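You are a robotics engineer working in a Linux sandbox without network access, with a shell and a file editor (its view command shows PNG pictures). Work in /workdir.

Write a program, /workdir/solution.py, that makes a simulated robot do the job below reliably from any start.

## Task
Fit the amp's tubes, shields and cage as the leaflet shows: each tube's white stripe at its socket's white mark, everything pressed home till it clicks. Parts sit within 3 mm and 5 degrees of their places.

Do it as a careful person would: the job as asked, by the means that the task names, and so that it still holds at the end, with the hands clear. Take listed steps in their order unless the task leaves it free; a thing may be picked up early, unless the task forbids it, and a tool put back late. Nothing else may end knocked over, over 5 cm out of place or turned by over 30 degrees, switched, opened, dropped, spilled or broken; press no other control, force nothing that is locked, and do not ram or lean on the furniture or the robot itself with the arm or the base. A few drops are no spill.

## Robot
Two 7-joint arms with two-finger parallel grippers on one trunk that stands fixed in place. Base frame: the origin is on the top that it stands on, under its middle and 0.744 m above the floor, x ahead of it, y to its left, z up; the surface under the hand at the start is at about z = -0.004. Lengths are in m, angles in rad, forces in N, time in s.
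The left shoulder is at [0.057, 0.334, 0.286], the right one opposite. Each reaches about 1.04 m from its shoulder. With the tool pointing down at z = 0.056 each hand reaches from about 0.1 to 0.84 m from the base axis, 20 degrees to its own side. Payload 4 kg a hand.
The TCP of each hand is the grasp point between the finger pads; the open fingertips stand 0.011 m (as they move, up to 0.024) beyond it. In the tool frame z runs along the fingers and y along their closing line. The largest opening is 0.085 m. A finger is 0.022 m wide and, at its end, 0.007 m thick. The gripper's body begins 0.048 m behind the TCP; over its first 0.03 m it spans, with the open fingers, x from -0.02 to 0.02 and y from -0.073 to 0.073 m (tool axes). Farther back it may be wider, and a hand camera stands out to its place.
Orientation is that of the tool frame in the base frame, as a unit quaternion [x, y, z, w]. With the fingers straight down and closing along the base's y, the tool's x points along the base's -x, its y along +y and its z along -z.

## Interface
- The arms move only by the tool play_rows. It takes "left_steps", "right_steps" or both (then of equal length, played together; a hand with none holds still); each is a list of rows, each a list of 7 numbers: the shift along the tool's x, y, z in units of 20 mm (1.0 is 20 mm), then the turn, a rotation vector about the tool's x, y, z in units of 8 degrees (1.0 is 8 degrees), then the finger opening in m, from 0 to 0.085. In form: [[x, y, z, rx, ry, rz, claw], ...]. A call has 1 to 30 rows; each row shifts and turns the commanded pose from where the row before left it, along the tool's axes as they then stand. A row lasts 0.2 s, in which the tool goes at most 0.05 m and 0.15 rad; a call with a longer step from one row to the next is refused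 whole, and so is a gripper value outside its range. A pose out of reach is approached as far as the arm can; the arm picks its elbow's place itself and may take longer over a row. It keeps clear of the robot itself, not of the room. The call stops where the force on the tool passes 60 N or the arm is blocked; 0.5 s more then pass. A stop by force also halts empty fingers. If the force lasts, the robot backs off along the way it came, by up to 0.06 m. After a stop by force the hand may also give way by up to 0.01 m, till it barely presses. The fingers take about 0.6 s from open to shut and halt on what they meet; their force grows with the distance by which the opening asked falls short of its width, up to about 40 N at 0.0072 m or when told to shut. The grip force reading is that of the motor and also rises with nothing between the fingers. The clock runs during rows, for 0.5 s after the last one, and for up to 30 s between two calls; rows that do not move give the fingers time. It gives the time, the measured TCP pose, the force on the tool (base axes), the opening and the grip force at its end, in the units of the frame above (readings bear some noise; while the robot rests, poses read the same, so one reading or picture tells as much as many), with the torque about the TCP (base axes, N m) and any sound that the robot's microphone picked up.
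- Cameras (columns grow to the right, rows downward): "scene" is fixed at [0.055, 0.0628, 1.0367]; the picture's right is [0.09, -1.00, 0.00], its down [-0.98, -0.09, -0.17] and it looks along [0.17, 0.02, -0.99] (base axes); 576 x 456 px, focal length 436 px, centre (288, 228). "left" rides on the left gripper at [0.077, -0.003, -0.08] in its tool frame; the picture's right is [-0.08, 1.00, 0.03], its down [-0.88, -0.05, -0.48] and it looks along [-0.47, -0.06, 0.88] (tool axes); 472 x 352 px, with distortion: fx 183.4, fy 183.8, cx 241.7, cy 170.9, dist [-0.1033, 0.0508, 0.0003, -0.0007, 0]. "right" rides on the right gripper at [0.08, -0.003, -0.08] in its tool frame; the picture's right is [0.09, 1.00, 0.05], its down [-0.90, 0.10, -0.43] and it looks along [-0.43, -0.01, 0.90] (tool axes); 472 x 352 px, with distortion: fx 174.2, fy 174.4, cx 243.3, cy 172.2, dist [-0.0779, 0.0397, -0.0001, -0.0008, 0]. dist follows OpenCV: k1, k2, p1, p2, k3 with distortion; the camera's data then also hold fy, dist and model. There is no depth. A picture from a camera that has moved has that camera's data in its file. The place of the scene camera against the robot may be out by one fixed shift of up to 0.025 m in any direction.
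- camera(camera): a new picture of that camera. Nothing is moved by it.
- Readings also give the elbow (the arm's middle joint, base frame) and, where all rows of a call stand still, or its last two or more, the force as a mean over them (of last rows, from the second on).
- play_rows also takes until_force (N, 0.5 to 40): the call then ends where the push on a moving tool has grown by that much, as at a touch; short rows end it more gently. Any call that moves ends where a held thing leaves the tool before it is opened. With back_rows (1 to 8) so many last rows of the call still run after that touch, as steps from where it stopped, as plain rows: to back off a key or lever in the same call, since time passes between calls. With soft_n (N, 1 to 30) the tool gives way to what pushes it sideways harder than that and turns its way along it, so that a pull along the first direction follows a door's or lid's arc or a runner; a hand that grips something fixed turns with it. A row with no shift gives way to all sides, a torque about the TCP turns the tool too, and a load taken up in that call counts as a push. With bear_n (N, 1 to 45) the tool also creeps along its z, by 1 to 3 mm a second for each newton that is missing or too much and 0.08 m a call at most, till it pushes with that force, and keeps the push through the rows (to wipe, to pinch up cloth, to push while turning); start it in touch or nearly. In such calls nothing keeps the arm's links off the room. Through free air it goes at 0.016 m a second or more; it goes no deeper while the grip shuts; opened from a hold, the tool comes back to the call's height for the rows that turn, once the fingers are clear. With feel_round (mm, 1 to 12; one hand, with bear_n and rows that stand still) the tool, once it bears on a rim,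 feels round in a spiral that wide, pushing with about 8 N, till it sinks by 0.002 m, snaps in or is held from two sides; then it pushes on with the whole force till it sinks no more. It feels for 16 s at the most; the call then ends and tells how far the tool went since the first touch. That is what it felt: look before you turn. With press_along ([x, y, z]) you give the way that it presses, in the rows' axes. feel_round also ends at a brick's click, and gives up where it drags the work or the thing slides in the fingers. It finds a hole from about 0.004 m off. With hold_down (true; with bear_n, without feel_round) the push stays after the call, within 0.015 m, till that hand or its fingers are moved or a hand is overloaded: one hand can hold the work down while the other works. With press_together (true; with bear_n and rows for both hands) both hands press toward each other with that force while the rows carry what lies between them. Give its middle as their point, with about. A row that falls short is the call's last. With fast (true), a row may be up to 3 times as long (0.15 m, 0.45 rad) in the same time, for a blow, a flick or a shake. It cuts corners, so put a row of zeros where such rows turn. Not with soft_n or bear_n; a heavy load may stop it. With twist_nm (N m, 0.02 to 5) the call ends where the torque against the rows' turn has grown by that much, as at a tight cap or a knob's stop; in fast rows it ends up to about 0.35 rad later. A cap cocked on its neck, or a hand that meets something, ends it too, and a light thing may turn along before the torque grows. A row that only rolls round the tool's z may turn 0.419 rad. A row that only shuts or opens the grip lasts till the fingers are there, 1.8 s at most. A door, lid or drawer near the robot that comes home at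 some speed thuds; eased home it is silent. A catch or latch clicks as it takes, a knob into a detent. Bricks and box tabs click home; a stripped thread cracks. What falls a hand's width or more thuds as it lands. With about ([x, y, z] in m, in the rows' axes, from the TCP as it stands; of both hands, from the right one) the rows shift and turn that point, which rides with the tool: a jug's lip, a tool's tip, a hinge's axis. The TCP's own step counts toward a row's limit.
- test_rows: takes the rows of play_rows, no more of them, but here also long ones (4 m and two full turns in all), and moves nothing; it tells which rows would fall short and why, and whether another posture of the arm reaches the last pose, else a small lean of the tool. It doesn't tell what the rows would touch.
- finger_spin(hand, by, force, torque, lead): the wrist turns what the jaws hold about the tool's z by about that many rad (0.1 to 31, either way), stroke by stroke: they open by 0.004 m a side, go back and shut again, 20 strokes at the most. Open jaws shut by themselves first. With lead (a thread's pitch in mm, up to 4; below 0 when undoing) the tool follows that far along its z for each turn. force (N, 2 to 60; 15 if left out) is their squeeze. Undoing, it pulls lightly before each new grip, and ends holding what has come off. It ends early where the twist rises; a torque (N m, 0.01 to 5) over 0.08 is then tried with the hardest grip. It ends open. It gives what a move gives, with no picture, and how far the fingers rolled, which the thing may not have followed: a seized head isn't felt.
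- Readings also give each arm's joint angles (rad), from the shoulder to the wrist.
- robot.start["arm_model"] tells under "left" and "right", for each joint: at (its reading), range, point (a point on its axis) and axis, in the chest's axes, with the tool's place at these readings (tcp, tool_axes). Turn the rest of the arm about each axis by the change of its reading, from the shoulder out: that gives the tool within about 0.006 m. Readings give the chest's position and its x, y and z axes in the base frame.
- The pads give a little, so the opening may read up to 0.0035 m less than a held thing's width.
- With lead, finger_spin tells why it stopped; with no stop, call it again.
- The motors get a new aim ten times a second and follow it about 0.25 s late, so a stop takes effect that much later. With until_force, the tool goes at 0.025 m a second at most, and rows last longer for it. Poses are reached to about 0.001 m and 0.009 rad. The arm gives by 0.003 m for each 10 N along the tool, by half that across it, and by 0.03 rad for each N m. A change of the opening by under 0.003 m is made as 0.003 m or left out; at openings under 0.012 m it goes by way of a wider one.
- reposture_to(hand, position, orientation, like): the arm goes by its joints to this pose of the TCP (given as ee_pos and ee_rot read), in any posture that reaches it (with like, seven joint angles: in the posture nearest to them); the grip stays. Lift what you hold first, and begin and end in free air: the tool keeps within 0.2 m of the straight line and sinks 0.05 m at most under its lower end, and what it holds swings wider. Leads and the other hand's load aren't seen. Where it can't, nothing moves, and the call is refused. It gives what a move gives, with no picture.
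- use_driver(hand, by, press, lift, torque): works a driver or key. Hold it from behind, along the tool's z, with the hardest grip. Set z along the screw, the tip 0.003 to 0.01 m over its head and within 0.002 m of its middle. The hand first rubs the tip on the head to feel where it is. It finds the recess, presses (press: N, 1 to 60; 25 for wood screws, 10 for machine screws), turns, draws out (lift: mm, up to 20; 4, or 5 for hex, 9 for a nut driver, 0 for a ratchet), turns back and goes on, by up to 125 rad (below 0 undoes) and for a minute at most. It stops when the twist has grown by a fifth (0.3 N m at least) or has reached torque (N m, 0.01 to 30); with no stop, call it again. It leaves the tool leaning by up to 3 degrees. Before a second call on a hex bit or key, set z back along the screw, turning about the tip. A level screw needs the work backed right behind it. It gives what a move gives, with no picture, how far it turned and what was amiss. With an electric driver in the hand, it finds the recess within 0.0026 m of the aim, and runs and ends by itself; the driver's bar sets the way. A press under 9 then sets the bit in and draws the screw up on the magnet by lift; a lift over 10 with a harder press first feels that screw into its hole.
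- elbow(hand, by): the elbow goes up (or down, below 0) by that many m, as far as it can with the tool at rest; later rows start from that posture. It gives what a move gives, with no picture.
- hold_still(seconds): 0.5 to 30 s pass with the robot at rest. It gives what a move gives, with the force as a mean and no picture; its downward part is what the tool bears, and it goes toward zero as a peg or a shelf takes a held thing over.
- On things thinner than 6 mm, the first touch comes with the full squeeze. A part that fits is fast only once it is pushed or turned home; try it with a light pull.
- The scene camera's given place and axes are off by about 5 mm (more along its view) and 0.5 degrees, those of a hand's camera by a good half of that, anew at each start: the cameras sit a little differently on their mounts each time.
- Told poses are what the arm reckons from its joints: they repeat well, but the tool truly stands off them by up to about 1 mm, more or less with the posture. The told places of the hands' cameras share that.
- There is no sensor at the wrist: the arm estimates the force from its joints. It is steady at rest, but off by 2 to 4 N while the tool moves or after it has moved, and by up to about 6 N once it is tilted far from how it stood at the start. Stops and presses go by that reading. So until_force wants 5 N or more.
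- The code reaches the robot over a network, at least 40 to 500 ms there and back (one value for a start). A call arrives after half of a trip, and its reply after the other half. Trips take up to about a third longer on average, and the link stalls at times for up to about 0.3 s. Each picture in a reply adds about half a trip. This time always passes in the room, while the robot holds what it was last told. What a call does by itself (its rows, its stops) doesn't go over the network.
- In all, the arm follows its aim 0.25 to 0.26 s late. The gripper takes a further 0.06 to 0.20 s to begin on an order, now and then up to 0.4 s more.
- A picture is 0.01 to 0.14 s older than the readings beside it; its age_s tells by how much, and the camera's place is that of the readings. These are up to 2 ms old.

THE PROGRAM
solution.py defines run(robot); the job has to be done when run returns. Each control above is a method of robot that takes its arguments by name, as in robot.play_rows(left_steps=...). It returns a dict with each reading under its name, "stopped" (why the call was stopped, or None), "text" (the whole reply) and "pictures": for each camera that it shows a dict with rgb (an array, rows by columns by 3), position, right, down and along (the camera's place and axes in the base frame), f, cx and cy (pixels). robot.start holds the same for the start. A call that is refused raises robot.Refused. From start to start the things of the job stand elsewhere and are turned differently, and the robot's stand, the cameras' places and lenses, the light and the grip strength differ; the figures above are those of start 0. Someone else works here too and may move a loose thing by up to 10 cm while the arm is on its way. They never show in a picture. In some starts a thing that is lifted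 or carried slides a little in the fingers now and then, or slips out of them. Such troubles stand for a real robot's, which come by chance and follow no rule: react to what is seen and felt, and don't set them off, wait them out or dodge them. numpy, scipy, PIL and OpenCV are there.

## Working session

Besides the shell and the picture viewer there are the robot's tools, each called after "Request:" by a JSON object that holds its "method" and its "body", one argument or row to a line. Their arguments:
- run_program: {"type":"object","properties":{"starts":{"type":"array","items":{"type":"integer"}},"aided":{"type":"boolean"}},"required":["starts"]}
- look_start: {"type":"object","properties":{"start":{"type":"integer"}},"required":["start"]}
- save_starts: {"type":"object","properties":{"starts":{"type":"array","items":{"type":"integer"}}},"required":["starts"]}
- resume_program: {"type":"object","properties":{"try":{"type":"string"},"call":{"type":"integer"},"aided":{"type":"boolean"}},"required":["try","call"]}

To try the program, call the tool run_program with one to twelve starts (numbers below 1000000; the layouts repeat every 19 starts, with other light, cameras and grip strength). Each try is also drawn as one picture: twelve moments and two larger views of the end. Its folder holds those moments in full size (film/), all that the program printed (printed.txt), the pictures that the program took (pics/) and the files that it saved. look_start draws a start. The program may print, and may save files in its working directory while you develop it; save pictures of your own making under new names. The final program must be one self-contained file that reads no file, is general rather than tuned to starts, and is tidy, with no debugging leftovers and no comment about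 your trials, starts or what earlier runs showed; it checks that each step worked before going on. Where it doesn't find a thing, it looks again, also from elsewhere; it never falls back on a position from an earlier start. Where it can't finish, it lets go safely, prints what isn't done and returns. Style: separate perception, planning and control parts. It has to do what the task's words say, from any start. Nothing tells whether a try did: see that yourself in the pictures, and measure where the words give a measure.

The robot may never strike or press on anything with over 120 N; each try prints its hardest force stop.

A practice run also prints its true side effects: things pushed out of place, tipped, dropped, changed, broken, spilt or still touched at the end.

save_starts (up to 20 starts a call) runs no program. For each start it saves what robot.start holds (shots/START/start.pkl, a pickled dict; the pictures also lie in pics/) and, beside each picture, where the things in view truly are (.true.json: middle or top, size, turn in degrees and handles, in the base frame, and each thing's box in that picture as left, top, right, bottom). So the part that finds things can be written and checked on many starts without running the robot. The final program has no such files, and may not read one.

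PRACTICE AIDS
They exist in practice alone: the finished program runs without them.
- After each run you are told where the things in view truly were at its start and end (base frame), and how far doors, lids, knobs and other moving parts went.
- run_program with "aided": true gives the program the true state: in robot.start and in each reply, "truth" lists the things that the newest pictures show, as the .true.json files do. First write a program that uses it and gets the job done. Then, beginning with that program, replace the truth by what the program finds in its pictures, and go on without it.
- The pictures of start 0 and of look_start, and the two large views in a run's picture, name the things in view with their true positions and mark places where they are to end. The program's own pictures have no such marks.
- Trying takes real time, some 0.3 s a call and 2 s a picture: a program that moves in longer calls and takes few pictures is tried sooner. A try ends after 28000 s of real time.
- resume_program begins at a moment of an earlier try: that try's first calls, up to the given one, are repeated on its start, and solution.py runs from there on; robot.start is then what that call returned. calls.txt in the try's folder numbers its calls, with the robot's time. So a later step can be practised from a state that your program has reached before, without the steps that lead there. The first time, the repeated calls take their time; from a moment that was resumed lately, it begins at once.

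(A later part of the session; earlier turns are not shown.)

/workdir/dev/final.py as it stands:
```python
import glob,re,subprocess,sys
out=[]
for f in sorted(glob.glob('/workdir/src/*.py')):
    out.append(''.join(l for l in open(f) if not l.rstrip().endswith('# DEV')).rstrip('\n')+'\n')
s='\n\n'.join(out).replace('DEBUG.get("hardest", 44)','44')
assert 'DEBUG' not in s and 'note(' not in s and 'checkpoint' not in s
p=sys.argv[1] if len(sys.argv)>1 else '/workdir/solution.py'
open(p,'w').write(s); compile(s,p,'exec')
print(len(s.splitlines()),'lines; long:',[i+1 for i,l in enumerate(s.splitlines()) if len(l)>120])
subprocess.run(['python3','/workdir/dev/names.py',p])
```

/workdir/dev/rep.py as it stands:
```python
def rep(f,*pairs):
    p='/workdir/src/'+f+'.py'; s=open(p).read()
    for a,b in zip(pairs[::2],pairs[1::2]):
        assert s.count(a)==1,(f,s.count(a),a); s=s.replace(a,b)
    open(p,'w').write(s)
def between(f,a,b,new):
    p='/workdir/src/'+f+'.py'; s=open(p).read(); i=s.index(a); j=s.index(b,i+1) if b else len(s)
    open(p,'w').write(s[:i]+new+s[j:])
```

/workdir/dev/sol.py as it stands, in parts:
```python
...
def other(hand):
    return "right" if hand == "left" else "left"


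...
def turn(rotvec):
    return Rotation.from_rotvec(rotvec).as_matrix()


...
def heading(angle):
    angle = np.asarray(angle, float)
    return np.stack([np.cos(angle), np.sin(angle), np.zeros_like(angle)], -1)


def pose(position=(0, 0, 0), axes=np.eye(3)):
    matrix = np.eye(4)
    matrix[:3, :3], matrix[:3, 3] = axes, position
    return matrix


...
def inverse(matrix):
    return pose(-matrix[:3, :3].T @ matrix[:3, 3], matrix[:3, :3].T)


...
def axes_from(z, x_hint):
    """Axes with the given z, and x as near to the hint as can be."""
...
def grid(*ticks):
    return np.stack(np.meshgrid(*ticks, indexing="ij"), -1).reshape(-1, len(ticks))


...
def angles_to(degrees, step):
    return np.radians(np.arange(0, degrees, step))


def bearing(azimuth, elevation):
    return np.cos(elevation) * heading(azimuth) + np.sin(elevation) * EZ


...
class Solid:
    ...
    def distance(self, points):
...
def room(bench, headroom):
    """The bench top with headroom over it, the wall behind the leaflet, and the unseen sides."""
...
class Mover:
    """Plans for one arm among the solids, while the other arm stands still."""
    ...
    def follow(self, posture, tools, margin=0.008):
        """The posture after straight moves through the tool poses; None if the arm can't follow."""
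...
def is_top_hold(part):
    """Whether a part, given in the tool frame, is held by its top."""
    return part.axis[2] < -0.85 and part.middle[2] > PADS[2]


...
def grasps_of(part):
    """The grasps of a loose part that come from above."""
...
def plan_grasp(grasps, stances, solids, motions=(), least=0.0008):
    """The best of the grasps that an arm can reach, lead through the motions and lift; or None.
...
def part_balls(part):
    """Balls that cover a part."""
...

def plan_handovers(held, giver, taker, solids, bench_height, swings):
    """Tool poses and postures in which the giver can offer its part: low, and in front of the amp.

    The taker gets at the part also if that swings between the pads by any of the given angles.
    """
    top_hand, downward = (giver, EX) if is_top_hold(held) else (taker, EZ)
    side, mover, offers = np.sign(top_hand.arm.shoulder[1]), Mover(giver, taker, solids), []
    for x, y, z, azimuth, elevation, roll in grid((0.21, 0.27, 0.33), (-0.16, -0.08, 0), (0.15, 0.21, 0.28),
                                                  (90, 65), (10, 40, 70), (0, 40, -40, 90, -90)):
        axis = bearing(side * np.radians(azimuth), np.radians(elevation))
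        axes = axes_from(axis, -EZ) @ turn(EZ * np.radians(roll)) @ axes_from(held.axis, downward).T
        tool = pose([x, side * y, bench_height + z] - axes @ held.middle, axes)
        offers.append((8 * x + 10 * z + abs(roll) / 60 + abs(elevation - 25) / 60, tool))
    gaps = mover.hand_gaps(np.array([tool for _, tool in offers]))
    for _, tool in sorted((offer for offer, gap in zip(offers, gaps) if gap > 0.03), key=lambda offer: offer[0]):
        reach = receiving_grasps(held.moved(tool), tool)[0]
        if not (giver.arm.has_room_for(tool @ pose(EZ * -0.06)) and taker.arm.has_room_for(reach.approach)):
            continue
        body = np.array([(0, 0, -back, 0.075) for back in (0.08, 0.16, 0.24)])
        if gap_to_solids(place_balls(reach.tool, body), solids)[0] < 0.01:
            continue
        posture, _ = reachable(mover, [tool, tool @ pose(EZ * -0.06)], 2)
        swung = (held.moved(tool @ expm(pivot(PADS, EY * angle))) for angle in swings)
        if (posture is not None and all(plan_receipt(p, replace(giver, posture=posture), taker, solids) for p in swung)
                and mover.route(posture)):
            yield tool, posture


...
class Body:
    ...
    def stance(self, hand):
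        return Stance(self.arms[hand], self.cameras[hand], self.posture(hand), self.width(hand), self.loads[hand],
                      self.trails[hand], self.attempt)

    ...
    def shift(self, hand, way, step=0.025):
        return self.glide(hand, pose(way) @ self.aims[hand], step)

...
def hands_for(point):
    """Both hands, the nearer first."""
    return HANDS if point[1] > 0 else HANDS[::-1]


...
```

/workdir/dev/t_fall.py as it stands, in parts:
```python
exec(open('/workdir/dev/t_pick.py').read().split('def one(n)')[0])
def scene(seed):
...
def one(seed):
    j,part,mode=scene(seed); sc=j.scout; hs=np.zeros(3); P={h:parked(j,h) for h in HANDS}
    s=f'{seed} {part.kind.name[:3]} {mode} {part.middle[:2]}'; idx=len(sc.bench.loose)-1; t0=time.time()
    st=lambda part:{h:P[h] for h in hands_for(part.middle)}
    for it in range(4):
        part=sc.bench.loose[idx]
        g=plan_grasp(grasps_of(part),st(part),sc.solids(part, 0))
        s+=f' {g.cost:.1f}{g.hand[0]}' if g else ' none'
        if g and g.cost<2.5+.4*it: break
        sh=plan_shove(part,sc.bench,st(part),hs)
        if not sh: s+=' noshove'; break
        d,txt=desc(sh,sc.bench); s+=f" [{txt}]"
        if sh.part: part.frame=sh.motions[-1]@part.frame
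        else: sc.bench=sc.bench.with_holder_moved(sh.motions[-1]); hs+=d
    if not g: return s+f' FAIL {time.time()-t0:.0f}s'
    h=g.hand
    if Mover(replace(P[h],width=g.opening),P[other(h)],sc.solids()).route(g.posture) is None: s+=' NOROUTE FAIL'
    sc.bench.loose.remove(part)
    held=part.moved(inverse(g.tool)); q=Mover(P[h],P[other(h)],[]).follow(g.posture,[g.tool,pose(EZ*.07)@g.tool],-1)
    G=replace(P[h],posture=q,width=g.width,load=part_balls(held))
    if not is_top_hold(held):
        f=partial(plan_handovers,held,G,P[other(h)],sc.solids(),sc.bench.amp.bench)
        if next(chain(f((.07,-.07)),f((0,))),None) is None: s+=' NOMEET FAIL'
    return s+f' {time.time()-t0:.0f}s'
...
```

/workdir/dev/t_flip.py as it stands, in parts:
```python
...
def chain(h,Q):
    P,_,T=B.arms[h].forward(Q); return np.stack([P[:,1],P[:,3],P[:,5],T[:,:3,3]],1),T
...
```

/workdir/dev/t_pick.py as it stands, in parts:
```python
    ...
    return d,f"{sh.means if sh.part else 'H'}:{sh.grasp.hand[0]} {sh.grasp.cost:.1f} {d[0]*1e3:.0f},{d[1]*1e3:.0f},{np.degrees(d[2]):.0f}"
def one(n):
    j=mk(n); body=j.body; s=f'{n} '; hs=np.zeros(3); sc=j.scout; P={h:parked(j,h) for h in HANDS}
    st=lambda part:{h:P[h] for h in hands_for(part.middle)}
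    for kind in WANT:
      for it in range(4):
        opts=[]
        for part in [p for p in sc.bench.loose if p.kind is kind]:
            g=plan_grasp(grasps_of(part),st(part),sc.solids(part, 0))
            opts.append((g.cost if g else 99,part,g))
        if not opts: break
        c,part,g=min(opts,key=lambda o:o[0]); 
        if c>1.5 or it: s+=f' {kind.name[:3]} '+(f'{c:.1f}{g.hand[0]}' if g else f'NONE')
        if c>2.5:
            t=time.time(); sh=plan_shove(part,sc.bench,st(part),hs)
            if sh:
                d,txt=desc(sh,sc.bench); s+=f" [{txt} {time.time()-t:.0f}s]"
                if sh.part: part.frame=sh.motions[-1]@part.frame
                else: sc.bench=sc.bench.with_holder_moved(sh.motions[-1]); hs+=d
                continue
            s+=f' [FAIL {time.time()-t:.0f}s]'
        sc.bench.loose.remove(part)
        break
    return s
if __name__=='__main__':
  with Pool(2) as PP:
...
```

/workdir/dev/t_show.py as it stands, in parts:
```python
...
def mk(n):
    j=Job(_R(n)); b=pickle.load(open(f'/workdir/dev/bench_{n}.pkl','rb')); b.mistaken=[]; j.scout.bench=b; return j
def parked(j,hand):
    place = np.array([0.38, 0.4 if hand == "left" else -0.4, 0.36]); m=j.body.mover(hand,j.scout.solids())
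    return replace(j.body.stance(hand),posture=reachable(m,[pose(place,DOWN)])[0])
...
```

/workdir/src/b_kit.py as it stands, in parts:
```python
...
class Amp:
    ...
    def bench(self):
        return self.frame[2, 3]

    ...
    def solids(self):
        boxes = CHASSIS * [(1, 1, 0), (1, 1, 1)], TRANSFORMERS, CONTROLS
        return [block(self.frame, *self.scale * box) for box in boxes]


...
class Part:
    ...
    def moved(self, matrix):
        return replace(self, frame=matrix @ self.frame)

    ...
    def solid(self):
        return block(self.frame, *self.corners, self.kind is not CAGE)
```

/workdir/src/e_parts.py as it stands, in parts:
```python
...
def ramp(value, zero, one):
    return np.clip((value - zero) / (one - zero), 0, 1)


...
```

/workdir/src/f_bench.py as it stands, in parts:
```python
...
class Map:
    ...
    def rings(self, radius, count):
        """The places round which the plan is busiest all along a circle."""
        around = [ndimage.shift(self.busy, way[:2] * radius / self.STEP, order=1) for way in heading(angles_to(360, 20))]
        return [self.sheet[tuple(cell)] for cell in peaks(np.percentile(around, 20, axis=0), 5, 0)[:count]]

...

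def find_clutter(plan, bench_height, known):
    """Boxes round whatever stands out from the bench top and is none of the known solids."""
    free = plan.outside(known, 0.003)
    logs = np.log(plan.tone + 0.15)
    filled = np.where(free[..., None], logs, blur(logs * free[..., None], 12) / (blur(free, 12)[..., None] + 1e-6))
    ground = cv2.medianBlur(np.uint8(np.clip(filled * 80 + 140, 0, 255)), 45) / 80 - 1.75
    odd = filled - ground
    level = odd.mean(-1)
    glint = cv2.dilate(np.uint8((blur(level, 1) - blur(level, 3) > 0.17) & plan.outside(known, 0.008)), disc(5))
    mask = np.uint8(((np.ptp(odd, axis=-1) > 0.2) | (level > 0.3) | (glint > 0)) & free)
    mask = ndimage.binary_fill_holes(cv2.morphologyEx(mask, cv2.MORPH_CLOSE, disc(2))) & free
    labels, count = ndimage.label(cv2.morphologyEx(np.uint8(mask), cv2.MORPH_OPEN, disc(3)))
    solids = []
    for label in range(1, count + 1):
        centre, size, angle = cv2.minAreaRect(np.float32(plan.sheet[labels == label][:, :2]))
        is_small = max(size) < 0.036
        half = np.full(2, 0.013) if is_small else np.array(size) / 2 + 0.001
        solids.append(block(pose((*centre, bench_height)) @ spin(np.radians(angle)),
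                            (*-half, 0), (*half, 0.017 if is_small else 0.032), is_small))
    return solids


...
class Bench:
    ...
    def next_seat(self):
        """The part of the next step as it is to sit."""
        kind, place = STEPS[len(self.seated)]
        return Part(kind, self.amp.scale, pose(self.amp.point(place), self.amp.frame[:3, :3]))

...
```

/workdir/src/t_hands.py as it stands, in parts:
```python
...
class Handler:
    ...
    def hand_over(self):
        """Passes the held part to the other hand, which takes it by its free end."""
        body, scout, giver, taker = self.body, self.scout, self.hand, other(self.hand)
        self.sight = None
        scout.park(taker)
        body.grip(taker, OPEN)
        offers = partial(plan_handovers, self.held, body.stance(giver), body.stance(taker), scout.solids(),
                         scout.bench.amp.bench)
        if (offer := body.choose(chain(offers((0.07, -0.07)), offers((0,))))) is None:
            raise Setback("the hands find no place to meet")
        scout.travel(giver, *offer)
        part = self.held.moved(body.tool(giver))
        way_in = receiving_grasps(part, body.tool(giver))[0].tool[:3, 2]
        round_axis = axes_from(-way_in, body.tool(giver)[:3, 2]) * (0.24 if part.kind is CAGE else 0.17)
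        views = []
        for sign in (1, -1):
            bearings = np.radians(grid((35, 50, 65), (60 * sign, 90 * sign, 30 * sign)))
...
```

```bash
cd /workdir && cat > dev/t_hv.py <<'EOF'
exec(open('/workdir/dev/t_pick.py').read().split('def one(n)')[0])
def one(n):
    j=mk(n); s=f'{n} '; sc=j.scout; P={h:parked(j,h) for h in HANDS}; B=sc.bench
    st=lambda part:{h:P[h] for h in hands_for(part.middle)}
    for kind,pl in STEPS:
        opts=[]
        for part in [p for p in B.loose if p.kind is kind]:
            g=plan_grasp(grasps_of(part),st(part),sc.solids(part, 0))
            opts.append((g.cost if g else 99,part,g))
        if opts:
            c,part,g=min(opts,key=lambda o:o[0]); B.loose.remove(part)
            if g and not is_top_hold(part.moved(inverse(g.tool))):
                h=g.hand; held=part.moved(inverse(g.tool)); q=Mover(P[h],P[other(h)],[]).follow(g.posture,[g.tool,pose(EZ*.07)@g.tool],-1)
                G=replace(P[h],posture=q,width=g.width,load=part_balls(held)); t=time.time()
                f=partial(plan_handovers,held,G,P[other(h)],*((B,) if NEW else (sc.solids(),B.amp.bench)))
                o=next(chain(f((.07,-.07)),f((0,))),None)
                if o is None: s+=f' {kind.name[:3]} NOMEET'
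                else:
                    m=held.moved(o[0]).middle; d=min(x.distance(m*[1,1,0]+EZ*(B.amp.bench+.01)) for x in B.solids())
                    s+=f' {kind.name[:3]}{h[0]}({m[0]:.2f},{m[1]:.2f},{m[2]-B.amp.bench:.2f} d{d*100:.0f} {time.time()-t:.0f}s)'
        B.seated.append(B.next_seat())
    return s
NEW='bench_height' not in plan_handovers.__code__.co_varnames
if __name__=='__main__':
  with Pool(2) as PP:
    for s in PP.imap(one,list(map(int,sys.argv[1:])) or range(19)): print(s,flush=True)
EOF
time python3 dev/t_hv.py 0 1 2 3 4 5 6 7
```

```text
0  prer(0.21,-0.08,0.15 d1 0s) prel(0.21,0.08,0.15 d8 0s) powl(0.21,0.08,0.15 d8 0s) shir(0.21,-0.08,0.15 d10 0s) shil(0.21,-0.00,0.15 d10 0s)
1  prel(0.21,0.16,0.21 d5 0s) prel(0.21,0.00,0.21 d7 0s) powl(0.27,0.00,0.15 d2 0s) recl(0.21,0.08,0.21 d7 0s) shir(0.21,0.00,0.21 d7 0s) shil(0.27,0.08,0.15 d1 3s) cagr(0.21,-0.16,0.21 d5 0s)
2  prer(0.21,-0.00,0.15 d8 1s) shir(0.21,0.00,0.15 d8 0s) shir(0.21,-0.16,0.21 d10 0s)
3  prel(0.21,0.00,0.21 d8 0s) prer(0.21,-0.16,0.21 d3 0s) powl(0.21,-0.00,0.15 d8 0s) shir(0.21,0.00,0.15 d8 0s) shir(0.21,-0.00,0.21 d8 0s) cagl(0.33,0.16,0.15 d-1 1s)
4  prel(0.21,0.00,0.15 d5 0s) shil(0.21,0.16,0.21 d4 0s) shir(0.21,-0.16,0.21 d3 0s) cagl(0.33,0.16,0.21 d3 1s)
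5  prer(0.21,0.00,0.15 d-1 0s) prel(0.21,0.08,0.15 d6 0s) recl(0.21,0.00,0.15 d-1 0s) shir(0.21,-0.16,0.21 d3 0s) shir(0.21,0.00,0.21 d6 0s)
6  prel(0.21,0.16,0.21 d1 0s) prel(0.21,0.00,0.15 d4 0s) powl(0.21,0.00,0.15 d4 0s) recl(0.21,0.08,0.21 d5 0s) shir(0.21,0.00,0.21 d4 0s) shir(0.21,-0.16,0.21 d5 0s) cagl(0.21,0.16,0.21 d1 2s)
7  prel(0.21,0.00,0.15 d4 0s) prel(0.21,0.00,0.21 d4 0s) recl(0.21,0.08,0.21 d7 0s) shir(0.21,-0.16,0.21 d4 0s) shil(0.21,0.16,0.15 d2 0s) cagl(0.33,0.16,0.21 d1 1s)
real	0m16.911s
user	0m30.990s
sys	0m0.695s
```

```bash
cd /workdir && python3 - <<'EOF'
exec(open('dev/rep.py').read())
rep('p_grasp','''def plan_handovers(held, giver, taker, solids, bench_height, swings):
    """Tool poses and postures in which the giver can offer its part: low, and in front of the amp.
''','''def plan_handovers(held, giver, taker, bench, swings):
    """Tool poses and postures in which the giver can offer its part: low, over free bench in front of the amp.
''','''    side, mover, offers = np.sign(top_hand.arm.shoulder[1]), Mover(giver, taker, solids), []
    for x, y, z, azimuth, elevation, roll in grid((0.21, 0.27, 0.33), (-0.16, -0.08, 0), (0.15, 0.21, 0.28),
                                                  (90, 65), (10, 40, 70), (0, 40, -40, 90, -90)):
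        axis = bearing(side * np.radians(azimuth), np.radians(elevation))
        axes = axes_from(axis, -EZ) @ turn(EZ * np.radians(roll)) @ axes_from(held.axis, downward).T
        tool = pose([x, side * y, bench_height + z] - axes @ held.middle, axes)
        offers.append((8 * x + 10 * z + abs(roll) / 60 + abs(elevation - 25) / 60, tool))
''','''    solids = room(bench, 0.04) + bench.solids()
    side, mover, offers = np.sign(top_hand.arm.shoulder[1]), Mover(giver, taker, solids), []
    for spot in grid((0.21, 0.27, 0.33), side * np.array([-0.16, -0.08, 0]), [bench.amp.bench]):
        crowding = ramp(min(solid.distance(spot + 0.01 * EZ) for solid in bench.solids()), 0.09, 0)
        for z, azimuth, elevation, roll in grid((0.15, 0.21, 0.28), (90, 65), (10, 40, 70), (0, 40, -40, 90, -90)):
            axis = bearing(side * np.radians(azimuth), np.radians(elevation))
            axes = axes_from(axis, -EZ) @ turn(EZ * np.radians(roll)) @ axes_from(held.axis, downward).T
            tool = pose(spot + EZ * z - axes @ held.middle, axes)
            offers.append((8 * spot[0] + 10 * z + 0.7 * crowding + abs(roll) / 60 + abs(elevation - 25) / 60, tool))
''')
rep('t_hands','''        offers = partial(plan_handovers, self.held, body.stance(giver), body.stance(taker), scout.solids(),
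                         scout.bench.amp.bench)
''','''        offers = partial(plan_handovers, self.held, body.stance(giver), body.stance(taker), scout.bench)
''')
rep('f_bench','''        around = [ndimage.shift(self.busy, way[:2] * radius / self.STEP, order=1) for way in heading(angles_to(360, 20))]
''','''        ways = heading(angles_to(360, 20))[:, :2] * radius / self.STEP
        around = [ndimage.shift(self.busy, way, order=1) for way in ways]
''')
EOF
sed -i 's/P\[other(h)\],sc.solids(),sc.bench.amp.bench)/P[other(h)],sc.bench)/' dev/t_fall.py
time python3 dev/t_hv.py
```

```text
0  prer(0.21,0.00,0.15 d2 0s) prel(0.21,0.08,0.15 d8 0s) powl(0.21,0.08,0.15 d8 0s) shir(0.21,-0.08,0.15 d10 0s) shil(0.21,-0.00,0.15 d10 0s)
1  prel(0.21,-0.00,0.21 d7 0s) prel(0.21,0.00,0.21 d7 0s) powl(0.21,0.00,0.21 d7 0s) recl(0.21,-0.00,0.21 d7 0s) shir(0.21,0.00,0.21 d7 0s) shil(0.21,0.00,0.21 d7 3s) cagr(0.21,-0.16,0.21 d5 0s)
2  prer(0.21,-0.00,0.15 d8 1s) shir(0.21,0.00,0.15 d8 0s) shir(0.21,-0.16,0.21 d10 0s)
3  prel(0.21,0.00,0.21 d8 0s) prer(0.21,0.00,0.21 d8 0s) powl(0.21,-0.00,0.15 d8 0s) shir(0.21,0.00,0.15 d8 0s) shir(0.21,-0.00,0.21 d8 0s) cagl(0.33,0.16,0.15 d-1 2s)
4  prel(0.21,0.00,0.15 d5 0s) shil(0.21,0.08,0.21 d7 0s) shir(0.21,0.00,0.21 d5 0s) cagl(0.33,0.16,0.21 d3 1s)
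5  prer(0.21,0.00,0.15 d-1 0s) prel(0.21,0.08,0.15 d6 0s) recl(0.21,0.16,0.21 d8 0s) shir(0.21,0.00,0.21 d6 0s) shir(0.21,0.00,0.21 d6 0s)
6  prel(0.21,0.00,0.28 d4 0s) prel(0.21,0.00,0.15 d4 0s) powl(0.21,0.00,0.15 d4 0s) recl(0.21,0.08,0.21 d5 0s) shir(0.21,-0.16,0.15 d5 0s) shir(0.21,-0.16,0.21 d5 0s) cagl(0.21,0.16,0.21 d1 2s)
7  prel(0.21,0.00,0.15 d4 0s) prel(0.21,0.00,0.21 d4 0s) recl(0.21,0.08,0.21 d7 0s) shir(0.21,0.00,0.21 d4 0s) shil(0.21,0.16,0.15 d2 0s) cagl(0.21,0.08,0.28 d7 1s)
8  prel(0.21,0.08,0.15 d7 0s) prel(0.21,0.16,0.21 d6 0s) shir(0.21,0.00,0.15 d6 0s) shir(0.21,-0.16,0.15 d8 0s) cagr(0.21,-0.16,0.21 d8 0s)
9  recl(0.21,-0.00,0.15 d7 0s) shir(0.21,0.00,0.15 d7 0s) shir(0.21,-0.16,0.21 d7 0s) cagr(0.21,-0.16,0.28 d7 0s)
10  prer(0.21,-0.08,0.21 d1 0s) powl(0.21,0.08,0.21 d2 0s) shir(0.21,0.00,0.21 d1 0s) shil(0.21,0.16,0.21 d2 0s) cagr(0.21,-0.16,0.28 d2 0s)
11  prel(0.21,0.08,0.15 d6 0s) powl(0.21,0.08,0.15 d6 0s) shil(0.21,0.00,0.21 d6 0s) cagl(0.21,0.16,0.21 d5 3s)
12  prer(0.21,-0.08,0.21 d5 0s) recl(0.21,0.00,0.15 d4 0s) shir(0.21,-0.16,0.15 d9 0s) shil(0.21,0.16,0.21 d5 0s)
13  prer(0.21,-0.16,0.21 d10 0s) prel(0.21,0.00,0.15 d4 0s) shir(0.21,-0.16,0.15 d10 0s) shil(0.21,0.00,0.15 d4 0s) cagr(0.21,-0.16,0.28 d11 1s)
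14  prel(0.21,-0.00,0.15 d7 0s) prer(0.21,0.00,0.21 d7 0s) recl(0.21,0.00,0.21 d7 0s) shir(0.21,0.00,0.15 d7 0s) shir(0.21,-0.16,0.21 d8 0s) cagl(0.21,0.16,0.21 d1 1s)
15  prer(0.21,0.00,0.15 d5 0s) prel(0.21,-0.00,0.15 d5 0s) powl(0.21,0.00,0.21 d5 0s) shir(0.21,-0.08,0.21 d5 0s) shil(0.21,0.16,0.21 d5 0s) cagr(0.21,-0.16,0.21 d8 0s)
16  prel(0.21,0.08,0.15 d7 0s) prel(0.21,0.16,0.15 d7 0s) powl(0.21,0.00,0.21 d7 0s) shil(0.21,0.00,0.21 d7 0s) shil(0.21,-0.00,0.15 d7 0s)
17  prer(0.21,0.00,0.15 d5 0s) prel(0.21,-0.00,0.15 d5 0s) powl(0.21,0.00,0.15 d5 0s) recl(0.21,0.08,0.21 d7 0s) shir(0.21,0.00,0.21 d5 0s) shil(0.21,0.08,0.15 d7 3s) cagr(0.21,-0.16,0.21 d4 0s)
18  prer(0.21,0.00,0.15 d5 0s) recl(0.27,0.16,0.21 d1 1s) shir(0.21,-0.16,0.21 d6 0s) shir(0.21,-0.16,0.21 d6 0s) cagl(0.21,0.16,0.21 d7 1s)
real	0m36.724s
user	1m10.245s
sys	0m1.244s
```

```bash
cd /workdir && python3 dev/final.py && cp solution.py dev/final_038.py && python3 -c "import solution" && ls runs | tail -3; df -h /workdir | tail -1
```

```text
undefined {}
unused {}
long []
3075 lines; long: []
037_start76
037_start77
037_start79
/dev/vda        252G   28G   54G  35% /
```

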